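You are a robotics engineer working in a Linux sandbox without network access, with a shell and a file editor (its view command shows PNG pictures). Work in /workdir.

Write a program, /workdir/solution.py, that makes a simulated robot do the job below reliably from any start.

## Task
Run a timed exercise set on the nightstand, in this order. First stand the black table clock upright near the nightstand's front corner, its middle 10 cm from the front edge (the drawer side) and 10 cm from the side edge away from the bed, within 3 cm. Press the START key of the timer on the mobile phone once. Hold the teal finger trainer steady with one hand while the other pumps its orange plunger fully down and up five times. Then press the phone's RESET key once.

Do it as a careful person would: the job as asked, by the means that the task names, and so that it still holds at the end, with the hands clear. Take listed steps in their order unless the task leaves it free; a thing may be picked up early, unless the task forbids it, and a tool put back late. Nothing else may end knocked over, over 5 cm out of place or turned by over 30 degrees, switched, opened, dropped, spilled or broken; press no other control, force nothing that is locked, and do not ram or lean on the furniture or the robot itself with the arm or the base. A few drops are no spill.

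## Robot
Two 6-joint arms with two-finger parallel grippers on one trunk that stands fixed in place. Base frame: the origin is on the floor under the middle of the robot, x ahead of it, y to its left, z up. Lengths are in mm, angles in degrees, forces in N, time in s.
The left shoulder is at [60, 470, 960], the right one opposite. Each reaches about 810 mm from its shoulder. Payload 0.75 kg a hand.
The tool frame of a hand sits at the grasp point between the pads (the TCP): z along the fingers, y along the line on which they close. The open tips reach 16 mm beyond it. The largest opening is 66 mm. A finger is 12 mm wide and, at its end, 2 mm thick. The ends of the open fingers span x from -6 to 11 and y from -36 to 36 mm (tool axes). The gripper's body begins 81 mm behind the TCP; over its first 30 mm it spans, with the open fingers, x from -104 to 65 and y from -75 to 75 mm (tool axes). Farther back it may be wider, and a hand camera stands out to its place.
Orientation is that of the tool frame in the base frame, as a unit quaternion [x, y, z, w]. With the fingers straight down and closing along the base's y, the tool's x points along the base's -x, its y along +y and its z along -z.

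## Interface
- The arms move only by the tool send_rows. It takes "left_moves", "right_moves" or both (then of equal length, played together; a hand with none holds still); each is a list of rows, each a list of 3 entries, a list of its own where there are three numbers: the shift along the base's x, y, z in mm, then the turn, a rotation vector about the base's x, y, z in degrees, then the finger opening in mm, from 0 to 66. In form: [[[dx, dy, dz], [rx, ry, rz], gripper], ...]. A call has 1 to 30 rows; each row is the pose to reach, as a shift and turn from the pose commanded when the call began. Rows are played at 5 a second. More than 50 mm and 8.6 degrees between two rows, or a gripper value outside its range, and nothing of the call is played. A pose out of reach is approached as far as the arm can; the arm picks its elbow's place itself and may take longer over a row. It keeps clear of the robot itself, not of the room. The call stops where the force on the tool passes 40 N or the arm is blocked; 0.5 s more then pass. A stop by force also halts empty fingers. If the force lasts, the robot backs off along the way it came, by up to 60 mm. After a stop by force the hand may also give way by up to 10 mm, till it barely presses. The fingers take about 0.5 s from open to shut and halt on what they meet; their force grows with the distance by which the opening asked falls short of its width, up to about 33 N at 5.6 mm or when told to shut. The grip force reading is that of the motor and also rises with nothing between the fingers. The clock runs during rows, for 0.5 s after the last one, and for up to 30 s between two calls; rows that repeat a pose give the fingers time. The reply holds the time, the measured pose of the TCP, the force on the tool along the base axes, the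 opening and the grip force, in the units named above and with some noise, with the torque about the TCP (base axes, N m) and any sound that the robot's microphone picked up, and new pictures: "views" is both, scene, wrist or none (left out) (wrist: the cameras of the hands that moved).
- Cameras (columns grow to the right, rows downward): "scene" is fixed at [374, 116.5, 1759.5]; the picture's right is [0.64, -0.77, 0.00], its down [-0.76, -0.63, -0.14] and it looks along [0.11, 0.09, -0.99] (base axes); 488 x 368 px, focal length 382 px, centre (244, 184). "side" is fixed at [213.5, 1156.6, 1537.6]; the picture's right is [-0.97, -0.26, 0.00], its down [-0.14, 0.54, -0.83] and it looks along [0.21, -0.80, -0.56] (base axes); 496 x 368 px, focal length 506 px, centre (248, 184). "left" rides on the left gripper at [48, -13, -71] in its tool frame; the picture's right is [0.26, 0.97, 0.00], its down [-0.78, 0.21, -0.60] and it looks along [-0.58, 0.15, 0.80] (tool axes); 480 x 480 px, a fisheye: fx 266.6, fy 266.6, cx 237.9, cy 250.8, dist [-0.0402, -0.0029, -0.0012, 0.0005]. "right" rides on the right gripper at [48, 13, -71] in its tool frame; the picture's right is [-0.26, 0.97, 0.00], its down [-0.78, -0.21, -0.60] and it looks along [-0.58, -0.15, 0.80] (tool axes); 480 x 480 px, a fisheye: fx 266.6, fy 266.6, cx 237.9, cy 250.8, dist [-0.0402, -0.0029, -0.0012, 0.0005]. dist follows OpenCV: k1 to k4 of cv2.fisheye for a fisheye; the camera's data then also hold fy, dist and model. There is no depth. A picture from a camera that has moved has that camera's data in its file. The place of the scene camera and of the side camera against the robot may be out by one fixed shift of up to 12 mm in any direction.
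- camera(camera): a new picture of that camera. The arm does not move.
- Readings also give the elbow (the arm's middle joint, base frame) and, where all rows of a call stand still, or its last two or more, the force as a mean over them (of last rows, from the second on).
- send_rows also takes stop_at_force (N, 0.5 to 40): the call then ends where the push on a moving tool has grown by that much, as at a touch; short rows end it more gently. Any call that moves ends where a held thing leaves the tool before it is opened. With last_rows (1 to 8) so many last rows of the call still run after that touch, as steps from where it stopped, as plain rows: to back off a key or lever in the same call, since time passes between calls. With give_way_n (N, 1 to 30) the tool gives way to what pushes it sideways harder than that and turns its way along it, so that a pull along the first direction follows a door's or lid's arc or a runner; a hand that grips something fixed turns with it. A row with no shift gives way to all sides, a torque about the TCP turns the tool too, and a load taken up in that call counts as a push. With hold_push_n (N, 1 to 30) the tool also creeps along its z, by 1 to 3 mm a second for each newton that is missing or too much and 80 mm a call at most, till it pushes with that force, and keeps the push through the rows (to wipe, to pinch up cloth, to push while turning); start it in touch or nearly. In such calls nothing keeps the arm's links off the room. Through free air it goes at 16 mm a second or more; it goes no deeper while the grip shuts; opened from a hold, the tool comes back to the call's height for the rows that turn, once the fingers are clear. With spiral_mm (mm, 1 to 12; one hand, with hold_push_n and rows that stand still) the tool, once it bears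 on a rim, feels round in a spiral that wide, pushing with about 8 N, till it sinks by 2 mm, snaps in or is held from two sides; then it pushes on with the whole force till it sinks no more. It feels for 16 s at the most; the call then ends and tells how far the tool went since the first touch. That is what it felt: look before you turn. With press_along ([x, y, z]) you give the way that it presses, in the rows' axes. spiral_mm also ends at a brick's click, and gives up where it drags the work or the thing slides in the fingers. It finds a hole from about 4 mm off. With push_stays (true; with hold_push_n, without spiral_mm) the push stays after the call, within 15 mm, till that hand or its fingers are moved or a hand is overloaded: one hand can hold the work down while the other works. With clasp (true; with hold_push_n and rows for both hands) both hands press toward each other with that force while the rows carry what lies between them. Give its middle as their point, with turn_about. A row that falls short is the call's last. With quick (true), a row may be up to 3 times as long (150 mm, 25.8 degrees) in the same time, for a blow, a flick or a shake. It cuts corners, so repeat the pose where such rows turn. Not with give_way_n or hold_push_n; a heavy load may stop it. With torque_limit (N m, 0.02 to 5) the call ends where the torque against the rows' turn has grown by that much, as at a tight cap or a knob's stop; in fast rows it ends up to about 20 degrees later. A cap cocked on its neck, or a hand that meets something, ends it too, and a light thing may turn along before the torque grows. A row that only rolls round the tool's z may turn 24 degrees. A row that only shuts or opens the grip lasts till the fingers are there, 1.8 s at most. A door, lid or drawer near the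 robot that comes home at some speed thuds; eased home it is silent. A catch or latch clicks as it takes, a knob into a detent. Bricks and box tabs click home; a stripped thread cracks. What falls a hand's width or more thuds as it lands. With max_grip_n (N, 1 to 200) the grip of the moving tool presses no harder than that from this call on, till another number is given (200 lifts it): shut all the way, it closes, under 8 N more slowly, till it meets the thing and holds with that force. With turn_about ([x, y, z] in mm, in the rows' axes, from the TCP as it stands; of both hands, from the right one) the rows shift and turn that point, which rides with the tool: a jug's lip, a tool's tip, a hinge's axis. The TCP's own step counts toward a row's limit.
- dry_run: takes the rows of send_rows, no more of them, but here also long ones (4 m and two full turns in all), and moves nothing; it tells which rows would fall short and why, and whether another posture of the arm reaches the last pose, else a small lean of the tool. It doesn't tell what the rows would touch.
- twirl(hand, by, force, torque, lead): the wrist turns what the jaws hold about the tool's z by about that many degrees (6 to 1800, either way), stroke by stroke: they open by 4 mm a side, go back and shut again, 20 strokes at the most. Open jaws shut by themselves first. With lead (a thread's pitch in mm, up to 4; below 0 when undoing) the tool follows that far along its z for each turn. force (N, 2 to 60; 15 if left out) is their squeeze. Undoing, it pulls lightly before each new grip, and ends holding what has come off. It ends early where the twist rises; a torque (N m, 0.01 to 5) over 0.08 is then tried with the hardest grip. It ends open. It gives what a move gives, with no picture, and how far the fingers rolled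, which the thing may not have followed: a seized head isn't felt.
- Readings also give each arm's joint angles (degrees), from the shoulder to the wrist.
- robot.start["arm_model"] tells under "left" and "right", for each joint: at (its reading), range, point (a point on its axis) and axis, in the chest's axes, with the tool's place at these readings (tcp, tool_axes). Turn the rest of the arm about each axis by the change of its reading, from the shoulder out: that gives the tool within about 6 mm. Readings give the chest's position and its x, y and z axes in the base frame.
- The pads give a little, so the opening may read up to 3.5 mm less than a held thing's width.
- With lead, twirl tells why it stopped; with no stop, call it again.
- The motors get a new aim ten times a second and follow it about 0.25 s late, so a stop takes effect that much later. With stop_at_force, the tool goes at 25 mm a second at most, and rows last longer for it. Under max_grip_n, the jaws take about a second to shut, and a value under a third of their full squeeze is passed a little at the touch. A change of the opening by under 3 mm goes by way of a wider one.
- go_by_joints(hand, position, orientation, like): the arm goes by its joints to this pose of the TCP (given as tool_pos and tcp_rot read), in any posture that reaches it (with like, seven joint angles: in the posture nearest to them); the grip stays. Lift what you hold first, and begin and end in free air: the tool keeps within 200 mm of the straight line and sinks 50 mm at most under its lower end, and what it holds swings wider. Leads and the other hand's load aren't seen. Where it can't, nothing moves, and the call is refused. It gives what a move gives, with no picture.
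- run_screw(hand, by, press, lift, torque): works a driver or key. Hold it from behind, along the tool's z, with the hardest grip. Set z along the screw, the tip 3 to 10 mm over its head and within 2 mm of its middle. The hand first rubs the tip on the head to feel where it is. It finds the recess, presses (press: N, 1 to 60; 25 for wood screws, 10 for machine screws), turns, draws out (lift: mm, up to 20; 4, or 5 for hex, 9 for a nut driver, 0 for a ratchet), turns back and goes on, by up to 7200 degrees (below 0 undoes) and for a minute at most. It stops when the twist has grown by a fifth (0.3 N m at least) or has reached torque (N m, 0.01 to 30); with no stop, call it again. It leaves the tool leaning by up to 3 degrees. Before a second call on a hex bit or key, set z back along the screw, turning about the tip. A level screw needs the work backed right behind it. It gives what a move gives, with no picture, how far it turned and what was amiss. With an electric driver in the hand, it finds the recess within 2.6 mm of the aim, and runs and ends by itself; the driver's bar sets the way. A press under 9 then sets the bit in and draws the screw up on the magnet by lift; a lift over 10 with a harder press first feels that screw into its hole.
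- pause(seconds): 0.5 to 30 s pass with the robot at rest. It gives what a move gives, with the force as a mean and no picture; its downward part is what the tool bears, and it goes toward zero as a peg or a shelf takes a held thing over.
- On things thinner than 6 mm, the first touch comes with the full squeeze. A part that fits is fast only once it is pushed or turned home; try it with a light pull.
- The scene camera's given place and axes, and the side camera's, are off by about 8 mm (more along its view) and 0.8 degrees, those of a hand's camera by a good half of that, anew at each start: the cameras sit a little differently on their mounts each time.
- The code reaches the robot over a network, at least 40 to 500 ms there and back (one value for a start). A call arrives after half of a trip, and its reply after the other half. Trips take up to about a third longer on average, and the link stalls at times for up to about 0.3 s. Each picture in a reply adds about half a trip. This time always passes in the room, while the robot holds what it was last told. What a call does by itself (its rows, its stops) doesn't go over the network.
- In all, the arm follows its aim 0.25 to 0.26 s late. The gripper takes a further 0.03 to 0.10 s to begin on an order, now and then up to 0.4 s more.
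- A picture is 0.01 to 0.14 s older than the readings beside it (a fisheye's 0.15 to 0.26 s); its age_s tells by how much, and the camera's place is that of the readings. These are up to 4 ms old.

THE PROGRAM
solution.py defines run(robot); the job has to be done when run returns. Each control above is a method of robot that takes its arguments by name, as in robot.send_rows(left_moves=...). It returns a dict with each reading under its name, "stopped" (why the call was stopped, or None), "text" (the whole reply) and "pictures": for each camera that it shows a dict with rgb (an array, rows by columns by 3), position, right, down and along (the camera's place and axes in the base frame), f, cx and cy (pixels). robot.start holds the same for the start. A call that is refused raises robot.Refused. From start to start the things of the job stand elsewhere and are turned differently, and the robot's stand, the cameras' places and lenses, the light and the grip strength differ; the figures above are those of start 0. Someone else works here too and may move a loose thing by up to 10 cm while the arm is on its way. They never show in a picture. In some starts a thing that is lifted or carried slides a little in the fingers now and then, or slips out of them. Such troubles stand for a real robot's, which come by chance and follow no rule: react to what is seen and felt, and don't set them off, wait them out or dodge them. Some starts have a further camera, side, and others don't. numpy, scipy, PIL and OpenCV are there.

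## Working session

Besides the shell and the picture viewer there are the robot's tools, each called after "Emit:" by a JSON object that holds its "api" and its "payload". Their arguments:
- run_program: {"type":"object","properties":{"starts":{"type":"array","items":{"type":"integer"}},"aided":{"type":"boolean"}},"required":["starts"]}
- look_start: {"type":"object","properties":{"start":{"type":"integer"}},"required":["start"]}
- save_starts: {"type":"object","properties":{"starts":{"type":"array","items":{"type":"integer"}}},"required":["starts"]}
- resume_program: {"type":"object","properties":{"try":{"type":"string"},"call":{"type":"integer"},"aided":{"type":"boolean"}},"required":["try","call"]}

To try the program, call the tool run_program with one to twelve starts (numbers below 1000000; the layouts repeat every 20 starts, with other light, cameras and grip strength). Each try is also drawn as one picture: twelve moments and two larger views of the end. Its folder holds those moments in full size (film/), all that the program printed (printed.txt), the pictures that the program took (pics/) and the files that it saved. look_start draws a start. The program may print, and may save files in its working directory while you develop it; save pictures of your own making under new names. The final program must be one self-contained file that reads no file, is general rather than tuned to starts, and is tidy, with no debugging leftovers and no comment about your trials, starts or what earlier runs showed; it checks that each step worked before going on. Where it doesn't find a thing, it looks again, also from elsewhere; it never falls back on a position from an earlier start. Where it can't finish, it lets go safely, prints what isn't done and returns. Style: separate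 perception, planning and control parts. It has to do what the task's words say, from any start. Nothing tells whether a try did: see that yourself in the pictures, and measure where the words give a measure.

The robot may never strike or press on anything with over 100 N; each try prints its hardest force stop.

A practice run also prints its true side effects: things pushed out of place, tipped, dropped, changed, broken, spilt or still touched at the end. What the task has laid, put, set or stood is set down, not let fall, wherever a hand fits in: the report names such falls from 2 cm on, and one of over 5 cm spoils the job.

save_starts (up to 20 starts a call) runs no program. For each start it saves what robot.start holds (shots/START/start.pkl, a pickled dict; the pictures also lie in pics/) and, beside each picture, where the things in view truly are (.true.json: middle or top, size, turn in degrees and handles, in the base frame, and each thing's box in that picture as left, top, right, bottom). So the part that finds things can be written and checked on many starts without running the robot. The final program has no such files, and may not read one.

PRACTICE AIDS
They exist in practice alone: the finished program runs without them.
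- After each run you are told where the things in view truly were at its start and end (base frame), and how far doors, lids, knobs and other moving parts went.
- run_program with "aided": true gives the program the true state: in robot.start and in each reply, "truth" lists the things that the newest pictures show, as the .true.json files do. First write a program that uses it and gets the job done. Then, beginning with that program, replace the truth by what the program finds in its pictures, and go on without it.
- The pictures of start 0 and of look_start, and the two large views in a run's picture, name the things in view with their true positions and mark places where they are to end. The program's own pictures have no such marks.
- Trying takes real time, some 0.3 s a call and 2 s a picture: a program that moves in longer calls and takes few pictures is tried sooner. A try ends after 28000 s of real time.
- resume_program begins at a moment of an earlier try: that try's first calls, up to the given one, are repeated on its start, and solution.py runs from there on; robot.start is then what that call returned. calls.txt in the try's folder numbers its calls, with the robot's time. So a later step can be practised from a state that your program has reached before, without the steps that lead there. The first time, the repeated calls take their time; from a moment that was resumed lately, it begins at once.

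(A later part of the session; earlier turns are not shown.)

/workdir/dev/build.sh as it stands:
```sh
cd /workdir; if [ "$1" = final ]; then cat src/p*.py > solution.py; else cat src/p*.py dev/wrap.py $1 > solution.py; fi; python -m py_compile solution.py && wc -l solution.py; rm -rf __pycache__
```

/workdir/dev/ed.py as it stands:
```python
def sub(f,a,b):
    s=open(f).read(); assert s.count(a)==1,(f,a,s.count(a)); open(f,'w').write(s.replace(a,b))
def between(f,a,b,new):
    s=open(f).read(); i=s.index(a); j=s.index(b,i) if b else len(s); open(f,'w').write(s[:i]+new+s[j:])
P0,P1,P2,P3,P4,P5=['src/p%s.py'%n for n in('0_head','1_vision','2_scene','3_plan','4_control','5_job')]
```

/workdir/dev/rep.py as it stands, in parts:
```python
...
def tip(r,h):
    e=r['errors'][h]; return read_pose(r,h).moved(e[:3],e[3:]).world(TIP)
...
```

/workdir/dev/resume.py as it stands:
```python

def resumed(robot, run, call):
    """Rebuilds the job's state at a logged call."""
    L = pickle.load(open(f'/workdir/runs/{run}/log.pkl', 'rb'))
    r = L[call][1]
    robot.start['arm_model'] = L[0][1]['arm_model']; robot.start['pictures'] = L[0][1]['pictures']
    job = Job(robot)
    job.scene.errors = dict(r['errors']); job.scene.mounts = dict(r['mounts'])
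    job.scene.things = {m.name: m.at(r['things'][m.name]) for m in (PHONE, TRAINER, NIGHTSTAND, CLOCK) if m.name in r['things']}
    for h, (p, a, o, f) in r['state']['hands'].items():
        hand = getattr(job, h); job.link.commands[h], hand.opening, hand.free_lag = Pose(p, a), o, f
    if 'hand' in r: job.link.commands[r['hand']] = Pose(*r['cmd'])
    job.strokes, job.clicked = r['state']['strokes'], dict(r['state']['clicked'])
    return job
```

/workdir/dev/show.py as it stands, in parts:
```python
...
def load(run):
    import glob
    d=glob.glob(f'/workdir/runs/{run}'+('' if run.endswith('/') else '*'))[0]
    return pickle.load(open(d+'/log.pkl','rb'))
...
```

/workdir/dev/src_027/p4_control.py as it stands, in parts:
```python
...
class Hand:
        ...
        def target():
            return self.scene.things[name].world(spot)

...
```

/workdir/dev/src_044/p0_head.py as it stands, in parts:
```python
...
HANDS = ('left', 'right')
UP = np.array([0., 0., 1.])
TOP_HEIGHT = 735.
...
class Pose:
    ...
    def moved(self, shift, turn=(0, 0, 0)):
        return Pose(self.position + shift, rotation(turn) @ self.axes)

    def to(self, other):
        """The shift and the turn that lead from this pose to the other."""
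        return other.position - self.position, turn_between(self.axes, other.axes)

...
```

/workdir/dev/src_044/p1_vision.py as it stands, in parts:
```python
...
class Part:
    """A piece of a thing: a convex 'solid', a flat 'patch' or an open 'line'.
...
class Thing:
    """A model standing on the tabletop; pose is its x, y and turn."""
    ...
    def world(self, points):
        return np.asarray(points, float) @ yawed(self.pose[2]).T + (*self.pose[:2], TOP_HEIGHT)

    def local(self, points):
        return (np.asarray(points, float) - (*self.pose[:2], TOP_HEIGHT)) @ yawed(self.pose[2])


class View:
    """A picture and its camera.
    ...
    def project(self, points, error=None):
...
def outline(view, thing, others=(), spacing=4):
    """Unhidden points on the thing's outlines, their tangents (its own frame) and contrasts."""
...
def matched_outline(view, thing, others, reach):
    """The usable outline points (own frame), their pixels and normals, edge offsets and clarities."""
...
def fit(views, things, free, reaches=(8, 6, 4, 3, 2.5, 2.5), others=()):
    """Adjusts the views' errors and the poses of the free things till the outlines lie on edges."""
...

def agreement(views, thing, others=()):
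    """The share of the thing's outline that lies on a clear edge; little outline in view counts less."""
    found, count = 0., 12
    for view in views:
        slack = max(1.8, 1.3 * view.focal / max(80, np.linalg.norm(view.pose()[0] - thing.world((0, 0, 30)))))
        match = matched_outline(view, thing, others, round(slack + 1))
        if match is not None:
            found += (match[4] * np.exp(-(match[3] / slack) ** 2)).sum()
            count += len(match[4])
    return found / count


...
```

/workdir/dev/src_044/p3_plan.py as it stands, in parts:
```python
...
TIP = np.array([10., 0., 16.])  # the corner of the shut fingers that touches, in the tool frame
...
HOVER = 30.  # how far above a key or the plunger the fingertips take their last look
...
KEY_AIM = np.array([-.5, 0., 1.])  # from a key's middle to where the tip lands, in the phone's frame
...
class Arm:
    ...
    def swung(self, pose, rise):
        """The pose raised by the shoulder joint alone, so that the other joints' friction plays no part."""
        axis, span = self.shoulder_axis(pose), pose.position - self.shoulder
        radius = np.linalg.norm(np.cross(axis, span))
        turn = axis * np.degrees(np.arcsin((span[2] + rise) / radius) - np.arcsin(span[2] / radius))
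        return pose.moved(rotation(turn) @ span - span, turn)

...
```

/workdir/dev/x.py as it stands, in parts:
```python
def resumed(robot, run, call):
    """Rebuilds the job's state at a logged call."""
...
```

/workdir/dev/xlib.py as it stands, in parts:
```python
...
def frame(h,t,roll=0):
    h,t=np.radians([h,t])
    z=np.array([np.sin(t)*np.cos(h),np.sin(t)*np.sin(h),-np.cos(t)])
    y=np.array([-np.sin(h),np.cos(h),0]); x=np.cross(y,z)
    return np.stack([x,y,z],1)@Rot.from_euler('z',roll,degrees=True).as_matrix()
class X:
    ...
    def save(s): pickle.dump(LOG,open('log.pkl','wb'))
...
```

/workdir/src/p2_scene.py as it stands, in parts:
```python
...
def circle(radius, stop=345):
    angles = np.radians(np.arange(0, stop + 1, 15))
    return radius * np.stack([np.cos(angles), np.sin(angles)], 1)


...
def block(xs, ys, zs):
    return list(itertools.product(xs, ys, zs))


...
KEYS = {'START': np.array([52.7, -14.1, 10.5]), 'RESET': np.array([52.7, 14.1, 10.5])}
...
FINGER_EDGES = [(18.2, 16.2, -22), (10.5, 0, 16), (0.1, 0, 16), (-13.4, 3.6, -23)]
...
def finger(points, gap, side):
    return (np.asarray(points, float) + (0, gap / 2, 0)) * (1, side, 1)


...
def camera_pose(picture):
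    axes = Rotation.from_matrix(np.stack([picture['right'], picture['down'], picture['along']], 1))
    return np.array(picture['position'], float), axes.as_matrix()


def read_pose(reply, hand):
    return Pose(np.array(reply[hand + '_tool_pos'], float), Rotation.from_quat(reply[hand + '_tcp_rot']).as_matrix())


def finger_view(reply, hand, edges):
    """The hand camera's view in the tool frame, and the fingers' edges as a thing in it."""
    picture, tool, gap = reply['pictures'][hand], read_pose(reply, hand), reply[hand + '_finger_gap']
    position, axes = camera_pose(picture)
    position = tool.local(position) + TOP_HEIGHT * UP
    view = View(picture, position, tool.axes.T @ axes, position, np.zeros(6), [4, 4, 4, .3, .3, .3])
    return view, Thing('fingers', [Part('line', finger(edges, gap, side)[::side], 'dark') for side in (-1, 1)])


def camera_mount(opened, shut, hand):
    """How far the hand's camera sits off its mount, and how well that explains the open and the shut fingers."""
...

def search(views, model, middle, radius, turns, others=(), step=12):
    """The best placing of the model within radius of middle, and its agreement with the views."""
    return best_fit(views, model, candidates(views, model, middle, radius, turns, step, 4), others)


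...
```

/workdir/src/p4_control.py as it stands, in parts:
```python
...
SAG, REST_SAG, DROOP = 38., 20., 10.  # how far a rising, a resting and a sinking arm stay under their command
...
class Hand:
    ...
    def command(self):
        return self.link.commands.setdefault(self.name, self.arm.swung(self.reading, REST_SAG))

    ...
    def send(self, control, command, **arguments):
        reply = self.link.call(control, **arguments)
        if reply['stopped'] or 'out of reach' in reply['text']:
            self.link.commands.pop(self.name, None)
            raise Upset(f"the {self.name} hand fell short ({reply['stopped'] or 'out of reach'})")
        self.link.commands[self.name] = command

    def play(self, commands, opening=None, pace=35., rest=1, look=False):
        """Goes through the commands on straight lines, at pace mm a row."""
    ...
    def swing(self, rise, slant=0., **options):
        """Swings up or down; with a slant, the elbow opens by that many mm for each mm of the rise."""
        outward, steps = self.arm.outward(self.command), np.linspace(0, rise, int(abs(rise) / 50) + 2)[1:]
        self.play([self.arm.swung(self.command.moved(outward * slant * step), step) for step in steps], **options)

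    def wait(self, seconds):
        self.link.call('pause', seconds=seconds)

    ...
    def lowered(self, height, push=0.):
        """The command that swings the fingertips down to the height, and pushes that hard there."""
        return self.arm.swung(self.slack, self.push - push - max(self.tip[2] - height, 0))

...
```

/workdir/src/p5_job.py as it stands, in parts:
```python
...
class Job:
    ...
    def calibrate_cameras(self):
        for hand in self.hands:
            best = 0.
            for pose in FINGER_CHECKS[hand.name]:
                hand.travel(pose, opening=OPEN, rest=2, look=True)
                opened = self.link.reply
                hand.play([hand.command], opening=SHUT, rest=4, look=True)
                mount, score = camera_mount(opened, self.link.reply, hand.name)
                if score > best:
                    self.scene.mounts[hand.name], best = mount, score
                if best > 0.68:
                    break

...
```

```bash
cd /workdir && cat dev/replay.py; cat > dev/tmount.py <<'E'
from replay import *
import cv2
np.set_printoptions(precision=1,suppress=True)
def overlay(r,h,mount,edges,zoom=3):
    v,f=finger_view(r,h,edges); v.error=mount
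    im=(255*(r['pictures'][h]['rgb']/255.)**.55).astype(np.uint8)
    im=cv2.resize(im,None,fx=zoom,fy=zoom,interpolation=cv2.INTER_CUBIC)
    p,t,c=outline(v,f,spacing=5)
    for x,y in v.project(f.world(p)): cv2.circle(im,(int((x+.5)*zoom),int((y+.5)*zoom)),1,(255,0,0),-1)
    return im[190*zoom:400*zoom,60*zoom:420*zoom]
if __name__=='__main__':
    L=load(sys.argv[1]+'/'); h=sys.argv[2]
    I=[i for i,(t,r) in enumerate(L) if 'calibrate' in t and h in r.get('pictures',{})]
    o,s=L[I[0]][1],L[I[1]][1]; m,sc=camera_mount(o,s,h); print(m,sc,o[h+'_finger_gap'],s[h+'_finger_gap'])
    save('dev/a.png',np.vstack([overlay(o,h,m,FINGER_EDGES),overlay(s,h,m,FINGER_EDGES)]))
E
python dev/tmount.py 047_start121 left
```

```text
from U import *
def scene_at(r):
    sc=Scene(); sc.errors=dict(r['errors']); sc.mounts=dict(r['mounts'])
    sc.things={m.name:m.at(r['things'][m.name]) for m in(PHONE,TRAINER,NIGHTSTAND,CLOCK) if m.name in r['things']}; return sc
def overlay(r,h):
    sc=scene_at(r); v=sc.view(r,h,True); th=list(sc.things.values()); fit([v],th,[],(24,16,10,6,4,3))
    return draw(v,th),f"{v.error.round(1)} "+' '.join(f"{t.name[:3]} {agreement([v],t,th):.2f}/{points_in_view(v,t,th)}" for t in th)
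if __name__=='__main__':
    L=load(sys.argv[1]); ims=[];lab=[]
    for i in map(int,sys.argv[2:]):
        tag,r=L[i]; im,s=overlay(r,r['hand']); print(i,tag,s); ims.append(im); lab.append(i)
    save('dev/a.png',mont(ims,min(4,len(ims)),lab))
[-1.2  0.2  5.  -0.2  0.2  0.6] 0.6855303253347533 65.8 0.0
```

View /workdir/dev/a.png

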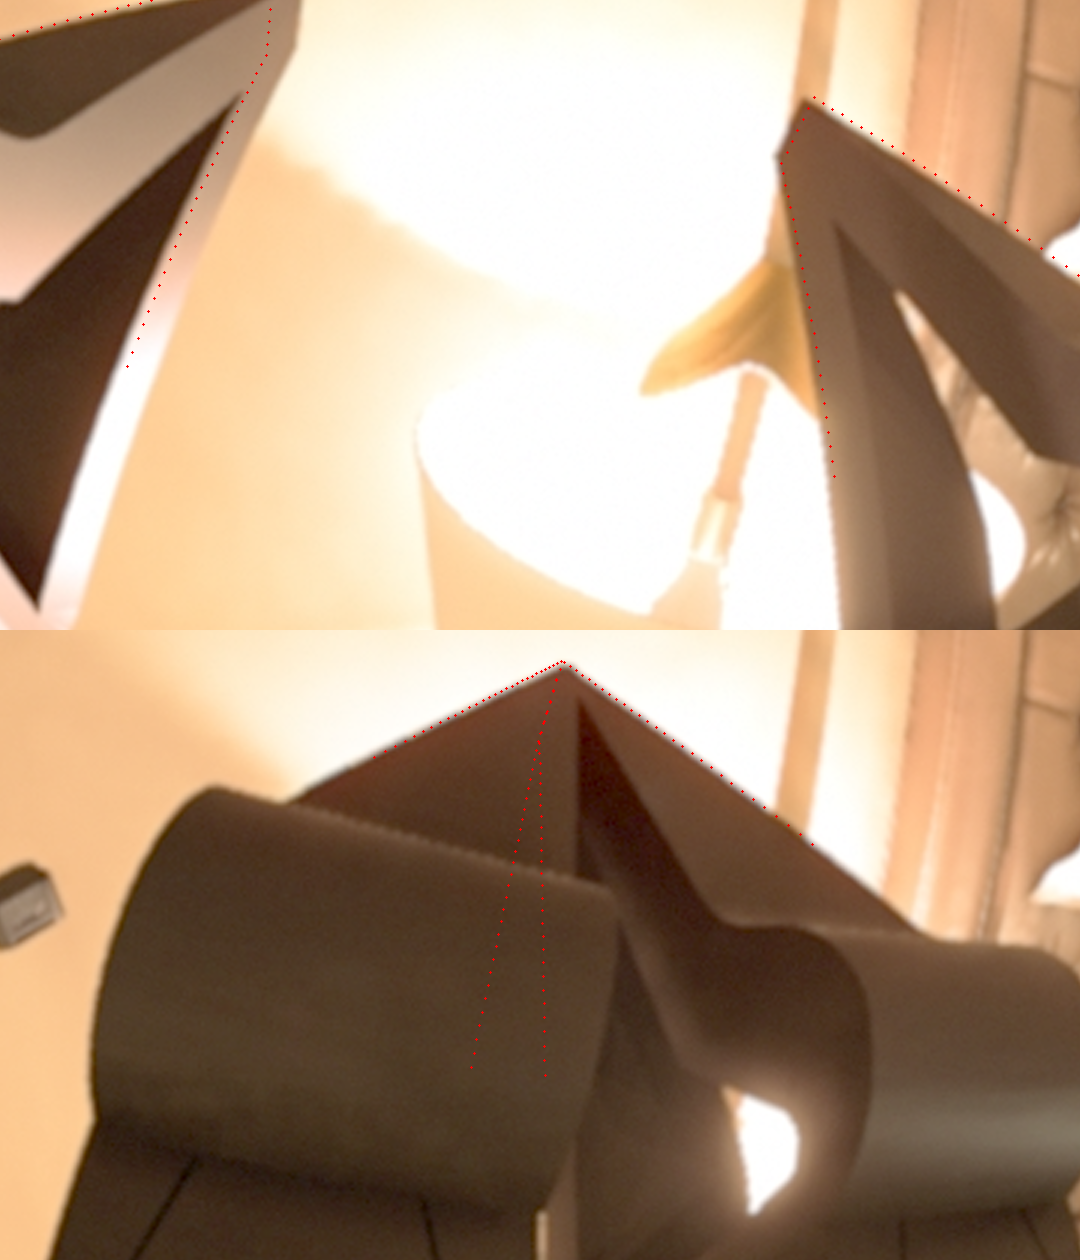

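```bash
cd /workdir && cat > dev/mkcal.py <<'E'
from rep import *
import os,pickle
C=[]
for d in sorted(glob.glob('runs/0[234]*')):
    if not os.path.exists(d+"/log.pkl") or d[5:8]<'026': continue
    L=load(d[5:]+'/')
    if not any('calibrate' in t for t,r in L): continue
    for h in HANDS:
        I=[i for i,(t,r) in enumerate(L) if 'calibrate' in t and h in r.get('pictures',{})]
        keep=lambda r:{k:(v if k!='pictures' else {h:v[h]}) for k,v in r.items() if k.startswith(h) or k=='pictures'}
        z=None
        if h=='left':
            ck=[r for t,r in L if 'creep' in t and 'click' in str(r.get('heard'))]
            if ck: z=np.mean([tip(r,'left')[2]-746.5 for r in ck])+.4
        else:
            P=[r for t,r in L if 'pump' in t]
            if P: z=tip(P[0],'right')[2]-769.2
        C.append(dict(run=d[6:8]+'/'+d.split('start')[1],hand=h,pairs=[(keep(L[a][1]),keep(L[b][1])) for a,b in zip(I[::2],I[1::2])],z=z,mount=L[-1][1]['mounts'][h]))
pickle.dump(C,open('dev/cal.pkl','wb')); print(len(C))
E
python dev/mkcal.py; cat > dev/tcal.py <<'E'
from replay import *
import pickle
np.set_printoptions(precision=1,suppress=True)
C=pickle.load(open('dev/cal.pkl','rb')); R=[]
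for c in C:
    h=c['hand']; o,s=c['pairs'][-1]; v,f=finger_view(o,h,FINGER_EDGES); v.error=c['mount']; e=[]
    fit([v],[f],[],(2.5,2.5))
    for side in(-1,1):
        for k in range(3):
            t=Thing('f',[Part('line',finger(FINGER_EDGES[k:k+2],o[h+'_finger_gap'],side)[::side],'dark')])
            m=matched_outline(v,t,(),4); e.append((m[4]*np.exp(-(m[3]/2)**2)).mean() if m else 0)
    R.append((min(e),c['run'],h,len(c['pairs']),c['z'],np.round(e,2).tolist(),round(agreement([v],f),2),c['mount'][:3]))
R.sort(key=lambda r:r[0])
for r in R[:25]: print(*r[1:4],'%.1f'%r[4] if r[4] is not None else None,*r[5:])
for h in HANDS:
    print(h,np.percentile([r[6] for r in R if r[2]==h],[0,5,25,50,100]).tolist(),np.percentile([r[4] for r in R if r[2]==h and r[4] is not None],[0,1,5,50,95,99,100]))
    print(np.percentile([r[5] for r in R if r[2]==h],[5,50],axis=0).round(2).tolist(), np.std([r[7] for r in R if r[2]==h],axis=0), sum(r[3]>1 for r in R if r[2]==h))
E
python dev/tcal.py
```

```text
250
28/22 right 1 1.2 [0.97, 0.02, 0.01, 0.96, 0.08, 0.73] 0.57 [7.6 1.4 0.5]
30/45 left 1 4.6 [0.95, 0.03, 0.81, 0.88, 0.56, 0.88] 0.78 [ 1.7  1.9 -2.6]
47/121 left 1 3.9 [0.87, 0.09, 0.79, 0.92, 0.49, 0.9] 0.77 [-1.2  0.2  5. ]
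43/98 left 1 0.0 [0.96, 0.91, 0.25, 0.96, 0.96, 0.92] 0.73 [6.6 0.7 4.7]
26/5 left 1 0.1 [0.96, 0.91, 0.3, 0.92, 0.96, 0.93] 0.73 [ 3.5 -4.4  2.8]
37/69 left 1 -0.4 [0.97, 0.92, 0.35, 0.96, 0.95, 0.92] 0.75 [4.4 2.2 1.7]
37/75 right 1 -0.1 [0.94, 0.95, 0.65, 0.9, 0.36, 0.87] 0.78 [-5.4 -2.2 11.9]
29/38 left 1 -0.5 [0.95, 0.92, 0.36, 0.89, 0.94, 0.94] 0.74 [ 1.2 -0.9  7.5]
37/83 left 2 0.5 [0.96, 0.93, 0.95, 0.94, 0.44, 0.37] 0.74 [ 2.9  4.3 -5. ]
43/97 left 1 0.0 [0.89, 0.92, 0.37, 0.94, 0.9, 0.87] 0.73 [3.4 2.3 3.3]
31/49 left 1 0.1 [0.95, 0.93, 0.39, 0.94, 0.97, 0.95] 0.76 [ 2.9 -2.8  3.6]
26/2 right 1 0.1 [0.97, 0.94, 0.4, 0.95, 0.93, 0.95] 0.77 [4.5 1.5 0. ]
47/118 right 1 0.1 [0.95, 0.92, 0.41, 0.94, 0.93, 0.93] 0.77 [9.2 2.9 0.7]
44/110 right 1 0.3 [0.94, 0.92, 0.42, 0.93, 0.8, 0.92] 0.76 [ 1.6 -1.9 10.6]
28/27 left 1 0.1 [0.95, 0.93, 0.42, 0.95, 0.97, 0.86] 0.76 [1.2 8.1 1.4]
43/95 left 1 -0.2 [0.96, 0.91, 0.42, 0.94, 0.92, 0.83] 0.74 [ 4.   1.2 -0.5]
27/13 right 1 -0.6 [0.96, 0.92, 0.43, 0.94, 0.93, 0.92] 0.78 [ 1.6 -1.9  7.1]
37/79 right 1 -1.1 [0.93, 0.88, 0.44, 0.9, 0.93, 0.89] 0.76 [ 4.  -0.2  3.7]
26/2 left 1 0.3 [0.96, 0.89, 0.44, 0.94, 0.95, 0.83] 0.75 [ 1.1  1.1 -2.3]
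44/110 left 1 -0.1 [0.95, 0.94, 0.44, 0.93, 0.97, 0.94] 0.77 [-4.7  0.9 10.4]
44/102 right 1 -0.4 [0.96, 0.92, 0.45, 0.93, 0.77, 0.9] 0.76 [-1.1 -2.4  6.7]
32/67 left 1 0.2 [0.95, 0.91, 0.45, 0.93, 0.92, 0.89] 0.76 [ 4.3 -0.5 -3.2]
32/57 right 1 -0.4 [0.95, 0.88, 0.45, 0.94, 0.89, 0.9] 0.77 [ 1.9 -3.5  2.6]
29/30 right 1 -0.4 [0.95, 0.91, 0.45, 0.93, 0.88, 0.93] 0.77 [11.2  5.  -1.1]
43/99 right 1 -1.3 [0.97, 0.92, 0.46, 0.94, 0.69, 0.82] 0.75 [-3.7 -6.5  7.9]
left [0.73, 0.75, 0.77, 0.79, 0.83] [-0.9 -0.7 -0.5  0.1  0.7  3.3  4.6]
[[0.9, 0.89, 0.42, 0.91, 0.81, 0.81], [0.96, 0.93, 0.56, 0.94, 0.94, 0.93]] [4.  2.5 5.3] 1
right [0.57, 0.77, 0.79, 0.8, 0.85] [-1.6 -1.5 -1.3 -0.1  0.8  1.2  1.3]
[[0.94, 0.9, 0.45, 0.91, 0.78, 0.89], [0.96, 0.94, 0.58, 0.94, 0.93, 0.94]] [3.9 2.7 4.8] 0
```

```bash
cd /workdir && python - <<'E'
import sys; sys.path.insert(0,'dev')
from ed import *
sub(P1,'''def agreement(views, thing, others=()):
    """The share of the thing's outline that lies on a clear edge; little outline in view counts less."""
    found, count = 0., 12
''','''def agreement(views, thing, others=(), discount=12):
    """The share of the thing's outline that lies on a clear edge; little outline in view counts less."""
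    found, count = 0., discount
''')
between(P2,'def finger_view(','def search(','''def finger_view(reply, hand):
    """The hand camera's view in the tool frame."""
    picture, tool = reply['pictures'][hand], read_pose(reply, hand)
    position, axes = camera_pose(picture)
    position = tool.local(position) + TOP_HEIGHT * UP
    return View(picture, position, tool.axes.T @ axes, position, np.zeros(6), [4, 4, 4, .3, .3, .3])


def finger_lines(edges, gap, sides=(-1, 1)):
    return Thing('fingers', [Part('line', finger(edges, gap, side)[::side], 'dark') for side in sides])


def camera_mount(opened, shut, hand):
    """How far the hand's camera sits off its mount, and how well that explains the open and the shut fingers.

    Each finger's end has to fit by itself, since a glaring face can pass for the finger's side."""
    view, shut_view, gap = finger_view(opened, hand), finger_view(shut, hand), opened[hand + '_finger_gap']
    fingers, shut_fingers = finger_lines(FINGER_EDGES, gap), finger_lines(FINGER_EDGES[:2], shut[hand + '_finger_gap'])
    ends = [finger_lines(FINGER_EDGES[1:3], gap, [side]) for side in (-1, 1)]
    results = []
    for shift in block(range(-12, 13, 6), range(-12, 13, 6), range(-18, 19, 6)):
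        view.error = np.r_[shift, 0., 0., 0.]
        fit([view], [fingers], [], (12, 8, 5, 3, 2.5, 2.5))
        shut_view.error = view.error
        scores = agreement([view], fingers), agreement([shut_view], shut_fingers), min(agreement([view], end, (), 0.1) for end in ends)
        results.append((view.error, np.cbrt(np.prod(scores))))
    mount, score = max(results, key=lambda result: result[1])
    shut_view.error, shut_view.expected, shut_view.doubt = mount, mount, shut_view.doubt / 4
    fit([shut_view], [shut_fingers], [], (3, 2.5))
    return shut_view.error, score


''')
E
cat dev/U.py | head -12; sh dev/build.sh; cat > dev/tcal2.py <<'E'
from replay import *
import pickle, multiprocessing
np.set_printoptions(precision=1,suppress=True)
C=pickle.load(open('dev/cal.pkl','rb'))
def one(k):
    c=C[k]; return [camera_mount(o,s,c['hand']) for o,s in c['pairs']]
if __name__=='__main__':
    with multiprocessing.Pool(2) as p: M=p.map(one,range(len(C)))
    R=sorted(((s,c['run'],c['hand'],j,c['z'],m[:3]-c['mount'][:3]) for c,ms in zip(C,M) for j,(m,s) in enumerate(ms)),key=lambda r:r[0])
    for n,r in enumerate(R):
        if n<16 or np.linalg.norm(r[5])>1: print('%.2f'%r[0],*r[1:4],'%.1f'%r[4] if r[4] is not None else None,r[5])
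    print(np.percentile([r[0] for r in R],[1,5,10,25,50,100]).round(2).tolist())
E
time OMP_NUM_THREADS=1 python dev/tcal2.py
```

```text
from V import *
MOUNTS=pickle.load(open('dev/mounts.pkl','rb'))
def mkview(p,r,c,mount=np.zeros(6)):
    pos,A=camera_pose(p)
    if c in('scene','side'): v=View(p,pos,A,pos,np.zeros(6),[9,9,11,.6,.6,.6])
    else:
        t=read_pose(r,c); R=t.axes
        v=View(p,pos+R@mount[:3],R@rotation(mount[3:])@R.T@A,t.position,np.zeros(6),[6,6,6,3,3,3])
        for s in finger_shapes(r[c+'_finger_gap']): v.blank(t.world(filled(s)),4)
    v.name=c
    return v
def truth_of(run):
1343 solution.py
0.64 37/75 right 0 -0.1 [ 0.  0. -0.]
0.65 37/83 left 1 0.5 [ 0. -0. -0.]
0.71 37/83 left 0 0.5 [ 0.4  0.1 -0.1]
0.71 37/69 right 0 0.4 [0. 0. 0.]
0.71 47/121 left 0 3.9 [ 2.9 -1.5 -7.1]
0.75 44/102 left 0 1.0 [-0. -0.  0.]
0.75 31/55 right 0 0.4 [0. 0. 0.]
0.75 44/110 right 0 0.3 [-0.  0.  0.]
0.75 43/99 right 0 -1.3 [ 0. -0.  0.]
0.77 43/96 left 0 -0.3 [ 0. -0. -0.]
0.77 47/122 right 0 0.5 [0. 0. 0.]
0.77 43/97 left 0 0.0 [0. 0. 0.]
0.77 27/7 left 0 0.2 [-0. -0.  0.]
0.77 29/35 right 0 0.7 [-0. -0.  0.]
0.77 37/61 right 0 -1.1 [-0. -0.  0.]
0.77 47/128 left 0 -0.5 [-0. -0.  0.]
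0.78 28/22 right 0 1.2 [ 3.1  1.4 -6.6]
0.80 30/45 left 0 4.6 [ 2.1 -2.9 -7.8]
[0.71, 0.77, 0.78, 0.8, 0.82, 0.86]
real	3m15.953s
user	6m16.131s
sys	0m1.559s
```

```bash
cd /workdir && python - <<'E'
import sys; sys.path.insert(0,'dev')
from ed import *
sub(P5,"if best > 0.68:","if best > 0.72:")
E
cat > dev/e10.py <<'E'

def keys(self):
    hand = self.left; spot = KEYS['START'] + KEY_AIM; target = self.scene.things['phone'].world(spot); height = target[2]
    def miss(): return (target - hand.arm.swung(hand.pose, target[2] - hand.tip[2]).world(TIP)) * (1, 1, 0)
    stats = {}
    for n in range(330):
        kind = 'ABC'[n % 3]
        hand.play([hand.arm.swung(hand.command, hand.lag + 9 + height + 16 - hand.tip[2] + 0)], rest=0) if hand.lag < -20 else None
        hand.free_lag = hand.lag
        for _ in range(4):
            if np.linalg.norm(miss()) < 1.8: break
            hand.play([hand.command.moved(miss())], rest=0)
        for gap in (8, 2., 2.):
            if hand.tip[2] > height + gap + 1:
                hand.play([hand.lowered(height + gap)], pace=15, rest=0); hand.free_lag = hand.lag
        c = self.link.clicks
        for _ in range(12):
            if self.link.clicks > c: break
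            hand.wait(3)
        hand.wait(4)
        c = self.link.clicks; key = [t['now'] for t in self.link.reply.get('truth', []) if 'start key' in t['name']]
        if kind == 'A': hand.swing(HOVER + hand.lag + SAG, pace=45, rest=0)
        if kind == 'B': hand.swing(49, pace=50, rest=0)
        if kind == 'C':
            up = hand.arm.swung(hand.command, 80); s, t = hand.command.to(up)
            hand.send('send_rows', up, left_moves=[[s.tolist(), t.tolist(), 0]] * 2, quick=True, views='none')
        if key and key[0] > .75: stats.setdefault(kind, []).append(self.link.clicks - c)
    for k, v in stats.items(): print(k, len(v), sum(v))
def _run(robot):
    keys(resumed(robot, '045_start24', 49))
E
cat dev/resume.py dev/e10.py > dev/x.py; sh dev/build.sh dev/x.py
```

```text
1387 solution.py
```

Emit:
{"api": "resume_program", "payload": {"try": "045_start24", "call": 49, "aided": true}}

```text
start 24: the program ran to its end; ended at 9601 s after 3554 calls; force stops 0; side effects: none; picture: runs/048_start24/film.png
truly, at the start (base frame, mm): table clock middle [521.0, -42.0, 802.0], turned -149.0 degrees; nightstand top top [523.0, 297.0, 735.0], turned -135.0 degrees; phone start key middle [565.0, 137.0, 745.0], slid to -0.0 (shut 0.0, open 1.0); finger press trainer middle [452.0, 47.0, 752.0], turned 119.0 degrees; trainer plunger middle [452.0, 47.0, 788.0], slid to -0.0 (shut 0.0, open 15.0); phone reset key middle [584.0, 157.0, 745.0], slid to -0.0 (shut 0.0, open 1.0); mobile phone middle [537.0, 184.0, 740.0], turned -45.0 degrees; bedside lamp switch middle [673.0, 232.0, 782.0], slid to -0.0 (shut 0.0, open 4.0); bedside lamp middle [764.0, 212.0, 1132.0], turned -135.0 degrees
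truly, at the end (base frame, mm): table clock middle [368.0, 171.0, 802.0], turned -135.0 degrees; nightstand top top [523.0, 297.0, 735.0], turned -135.0 degrees; phone start key middle [565.0, 147.0, 745.0], slid to -0.0 (shut 0.0, open 1.0); finger press trainer middle [452.0, 47.0, 752.0], turned 119.0 degrees; trainer plunger middle [452.0, 47.0, 788.0], slid to -0.0 (shut 0.0, open 15.0); phone reset key middle [585.0, 166.0, 745.0], slid to -0.0 (shut 0.0, open 1.0); mobile phone middle [538.0, 194.0, 740.0], turned -46.0 degrees; bedside lamp switch middle [673.0, 232.0, 782.0], slid to -0.0 (shut 0.0, open 4.0); bedside lamp middle [764.0, 212.0, 1132.0], turned -135.0 degrees; top nightstand drawer middle [586.0, 253.0, 600.0], slid to 0.0 (shut 0.0, open 330.0)
truly, parts that move: phone start key slides from 0 (shut) to 1 (open) mm: -0 at the start, -0 to 1 on the way, -0 at the end; trainer plunger slides from 0 (shut) to 15 (open) mm: -0 at the start, -0 to -0 on the way, -0 at the end; phone reset key slides from 0 (shut) to 1 (open) mm: -0 at the start, -0 to -0 on the way, -0 at the end; bedside lamp switch slides from 0 (shut) to 4 (open) mm: -0 at the start, -0 to -0 on the way, -0 at the end; top nightstand drawer slides from 0 (shut) to 330 (open) mm: 0 at the start, 0 to 0 on the way, 0 at the end
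A 80 12
B 79 8
C 79 2
```

```bash
cd /workdir; cat dev/build.sh; wc -l src/*.py; cat src/p0_head.py src/p4_control.py
```

```text
cd /workdir; if [ "$1" = final ]; then cat src/p*.py > solution.py; else cat src/p*.py dev/wrap.py $1 > solution.py; fi; python -m py_compile solution.py && wc -l solution.py; rm -rf __pycache__
   69 src/p0_head.py
  327 src/p1_vision.py
  243 src/p2_scene.py
  193 src/p3_plan.py
  216 src/p4_control.py
  262 src/p5_job.py
 1310 total
"""Runs a timed exercise set on a nightstand with a two-armed robot.

Lengths are in mm, angles in degrees, forces in N.
"""
import contextlib
import functools
import itertools

import cv2
import numpy as np
from scipy.spatial import ConvexHull
from scipy.spatial.distance import cdist
from scipy.spatial.transform import Rotation

HANDS = ('left', 'right')
UP = np.array([0., 0., 1.])
TOP_HEIGHT = 735.
FISHEYE_RADIUS = 275
WORK_AREA = (520., 80.)
SEEN = 0.4


class Failure(Exception):
    """A step of the job cannot be done."""


def unit(vectors):
    return vectors / (np.linalg.norm(vectors, axis=-1, keepdims=True) + 1e-12)


def rotation(vector):
    return cv2.Rodrigues(np.radians(np.asarray(vector, float)))[0]


def turn_between(old, new):
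    return Rotation.from_matrix(new @ old.T).as_rotvec(degrees=True)


def yawed(angle):
    return rotation((0, 0, angle))


def wrapped(angle, period=360):
    return (angle + period / 2) % period - period / 2


class Pose:
    """A place and the three axes (as columns) of a frame."""

    def __init__(self, position, axes):
        self.position, self.axes = np.array(position, float), axes

    def world(self, points):
        return np.asarray(points, float) @ self.axes.T + self.position

    def local(self, points):
        return (np.asarray(points, float) - self.position) @ self.axes

    def moved(self, shift, turn=(0, 0, 0)):
        return Pose(self.position + shift, rotation(turn) @ self.axes)

    def to(self, other):
        """The shift and the turn that lead from this pose to the other."""
        return other.position - self.position, turn_between(self.axes, other.axes)

    def line_to(self, other, count):
        """That many evenly spaced poses on the way to the other, which is the last of them."""
        shift, turn = self.to(other)
        return [self.moved(shift * k / count, turn * k / count) for k in range(1, count + 1)]


# =============================================================================
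# Control: moving one hand
# =============================================================================

SAG, REST_SAG, DROOP = 38., 20., 10.  # how far a rising, a resting and a sinking arm stay under their command
RESTING_PULL, REACH_STIFFNESS = 4., 7.  # the inward force read at rest, and its growth for each mm that the reach trails


class Upset(Exception):
    """Something was not as expected; the step has to look again and start over."""


class Link:
    """The robot, its newest readings and pictures, the hands' commands, and the clicks that it has heard."""

    def __init__(self, robot):
        self.robot, self.reply, self.commands, self.clicks = robot, robot.start, {}, 0

    def call(self, control, **arguments):
        reply = getattr(self.robot, control)(**arguments)
        self.reply = {**self.reply, **reply}
        self.clicks += str(reply.get('heard')).count('click')
        if reply.get('stopped'):
            self.commands.clear()  # a stop leaves both arms at rest where they are
        return self.reply


class Hand:
    """Moves one arm. Poses are true ones; commands are in the terms of the arm's readings."""

    def __init__(self, link, scene, name):
        self.link, self.scene, self.name = link, scene, name
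        self.arm = Arm(link.robot.start, name)
        self.opening = OPEN
        self.free_lag = 0.  # the lag when it last came down through free air

    @property
    def reading(self):
        return read_pose(self.link.reply, self.name)

    @property
    def command(self):
        return self.link.commands.setdefault(self.name, self.arm.swung(self.reading, REST_SAG))

    @property
    def pose(self):
        return self.scene.true_pose(self.reading, self.name)

    @property
    def tip(self):
        return self.pose.world(TIP)

    @property
    def gap(self):
        return self.link.reply[self.name + '_finger_gap']

    @property
    def slack(self):
        """The command, drawn in till it no longer pulls the elbow open."""
        outward = self.arm.outward(self.reading)
        pull = max(0, -outward @ self.link.reply[self.name + '_contact_force'] - RESTING_PULL)
        return self.command.moved(-outward * pull / REACH_STIFFNESS)

    @property
    def lag(self):
        """How far the hand stays above its command."""
        return self.reading.position[2] - self.command.position[2]

    @property
    def push(self):
        """The lag that comes from bearing on something; 2 mm of it are about 1 N."""
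        return self.lag - self.free_lag

    def command_for(self, pose, rise=DROOP):
        return self.arm.swung(self.scene.reading_for(pose, self.name), rise)

    def send(self, control, command, **arguments):
        reply = self.link.call(control, **arguments)
        if reply['stopped'] or 'out of reach' in reply['text']:
            self.link.commands.pop(self.name, None)
            raise Upset(f"the {self.name} hand fell short ({reply['stopped'] or 'out of reach'})")
        self.link.commands[self.name] = command

    def play(self, commands, opening=None, pace=35., rest=1, look=False):
        """Goes through the commands on straight lines, at pace mm a row."""
        self.opening = self.opening if opening is None else opening
        path = []
        for start, end in zip([self.command, *commands], commands):
            shift, turn = start.to(end)
            path += start.line_to(end, int(max(np.linalg.norm(shift) / pace, np.linalg.norm(turn) / 7)) + 1)
        path += path[-1:] * rest
        for first in range(0, len(path), 30):
            part = path[first:first + 30]
            rows = [[shift.tolist(), turn.tolist(), self.opening] for shift, turn in map(self.command.to, part)]
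            views = 'wrist' if look and first + 30 >= len(path) else 'none'
            self.send('send_rows', part[-1], **{self.name + '_moves': rows}, views=views)

    def swing(self, rise, slant=0., **options):
        """Swings up or down; with a slant, the elbow opens by that many mm for each mm of the rise."""
        outward, steps = self.arm.outward(self.command), np.linspace(0, rise, int(abs(rise) / 50) + 2)[1:]
        self.play([self.arm.swung(self.command.moved(outward * slant * step), step) for step in steps], **options)

    def wait(self, seconds):
        self.link.call('pause', seconds=seconds)

    def lift(self, height, **options):
        """Swings up till the fingertips are about at that height."""
        for _ in range(4):
            self.swing(height - self.tip[2] + max(self.lag + SAG, 0), **options)
            if self.tip[2] > height - 5:
                return
        raise Upset(f'the {self.name} hand does not rise')

    def withdraw(self):
        """Rises off what it touches and clear of all things."""
        if self.tip[2] < TRAVEL_HEIGHT - 20:
            clear = self.command_for(self.arm.above(self.pose, TRAVEL_HEIGHT), SAG)
            self.play([self.arm.swung(self.command, self.lag + SAG + 15), clear], rest=0)

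    def travel(self, pose, **options):
        """Withdraws and goes across to the pose; going by the joints takes the wrist through straight."""
        self.withdraw()
        command = self.command_for(pose, SAG)
        posture = [*self.link.reply[self.name + '_joint angles'][:4], 0, 0, 0]
        with contextlib.suppress(self.link.robot.Refused):
            self.send('go_by_joints', command, hand=self.name, position=command.position.tolist(),
                      orientation=Rotation.from_matrix(command.axes).as_quat().tolist(), like=posture)
        self.play([command], **options)

    def check(self, name):
        """Tracks the named thing in the picture of the last move."""
        if not self.scene.track(self.link.reply, self.name, name):
            raise Upset(f'the {name} or a thing beside it is not where it was')

    def steer(self, name, miss, tolerance):
        """Shifts the hand, looking each time, till the miss that it measures is small."""
        for _ in range(8):
            self.check(name)
            if np.linalg.norm(miss()) < tolerance:
                return
            if np.linalg.norm(miss()) > 35:
                break
            self.play([self.command.moved(miss())], rest=2, look=True)
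        raise Upset(f'the {self.name} hand does not settle at the {name}')

    def hover(self, name, spot, axes, height=HOVER):
        """Brings the shut fingertips that high over the spot of the named thing, looking on the way."""
        def above(rise):
            point = self.scene.things[name].world(spot)
            return self.arm.above(Pose(point - axes @ TIP, axes), point[2] + rise)

        self.travel(above(TRAVEL_HEIGHT - TOP_HEIGHT - spot[2]), opening=SHUT, look=True)
        for rise in sorted({height, max(height, PLUNGER_TOP - spot[2] + HOVER)}, reverse=True):
            self.check(name)
            self.play([self.command_for(above(rise))], rest=2, look=True)
        self.free_lag = self.lag

    def aim(self, name, spot, tolerance):
        """Steers the hovering fingertips to where a swing down lands them on the spot."""
        def miss():
            target = self.scene.things[name].world(spot)
            return (target - self.arm.swung(self.pose, target[2] - self.tip[2]).world(TIP)) * (1, 1, 0)

        self.steer(name, miss, tolerance)

    def lowered(self, height, push=0.):
        """The command that swings the fingertips down to the height, and pushes that hard there."""
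        return self.arm.swung(self.slack, self.push - push - max(self.tip[2] - height, 0))

    def bear(self, push, pace, height=np.inf):
        """Swings down till it pushes that hard: straight to the height, if it is known, else in steps."""
        for _ in range(10):
            self.play([self.lowered(height, push)], pace=pace)
            if self.push > push - 4:
                return
            if self.tip[2] < TOP_HEIGHT + 20:
                break
        raise Upset(f'the {self.name} hand meets nothing')

    def sink(self, height):
        """Swings down in steps to a hard stop, which is trusted at once under that height.

        Returns a command that reaches the stop, and the fingertips' height there."""
        reaching, lowest = self.slack, self.tip[2]
        with contextlib.suppress(Upset):
            while self.push < 42:
                self.play([self.arm.swung(self.slack, -6)], pace=10)
                sunk, lowest = lowest - self.tip[2], min(lowest, self.tip[2])
                if sunk > 0.7:
                    reaching = self.slack
                elif lowest < height:
                    break
        return self.arm.swung(reaching, -3), lowest

    def creep(self, height):
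        """Presses a key whose top is at the height; returns whether it clicked.

        A tip that slides on a key makes it count twice. So the hand stops just above the key, with
        no pull left on its elbow, and is left to settle by its own weight."""
        clicks, heights = self.link.clicks, []
        for gap in (12., 3.5, 3.5):
            if self.tip[2] > height + gap + 1:
                self.play([self.lowered(height + gap)], pace=15)
                self.free_lag = self.lag
        while self.link.clicks == clicks:
            heights.append(self.tip[2])
            if self.push > 8 or len(heights) > 60:
                return False
            if len(heights) % 8 == 0 and heights[-8] - heights[-1] < 0.15:
                self.swing(-1.5)
            else:
                self.wait(1.7)
        self.wait(6.2)
        return True
```

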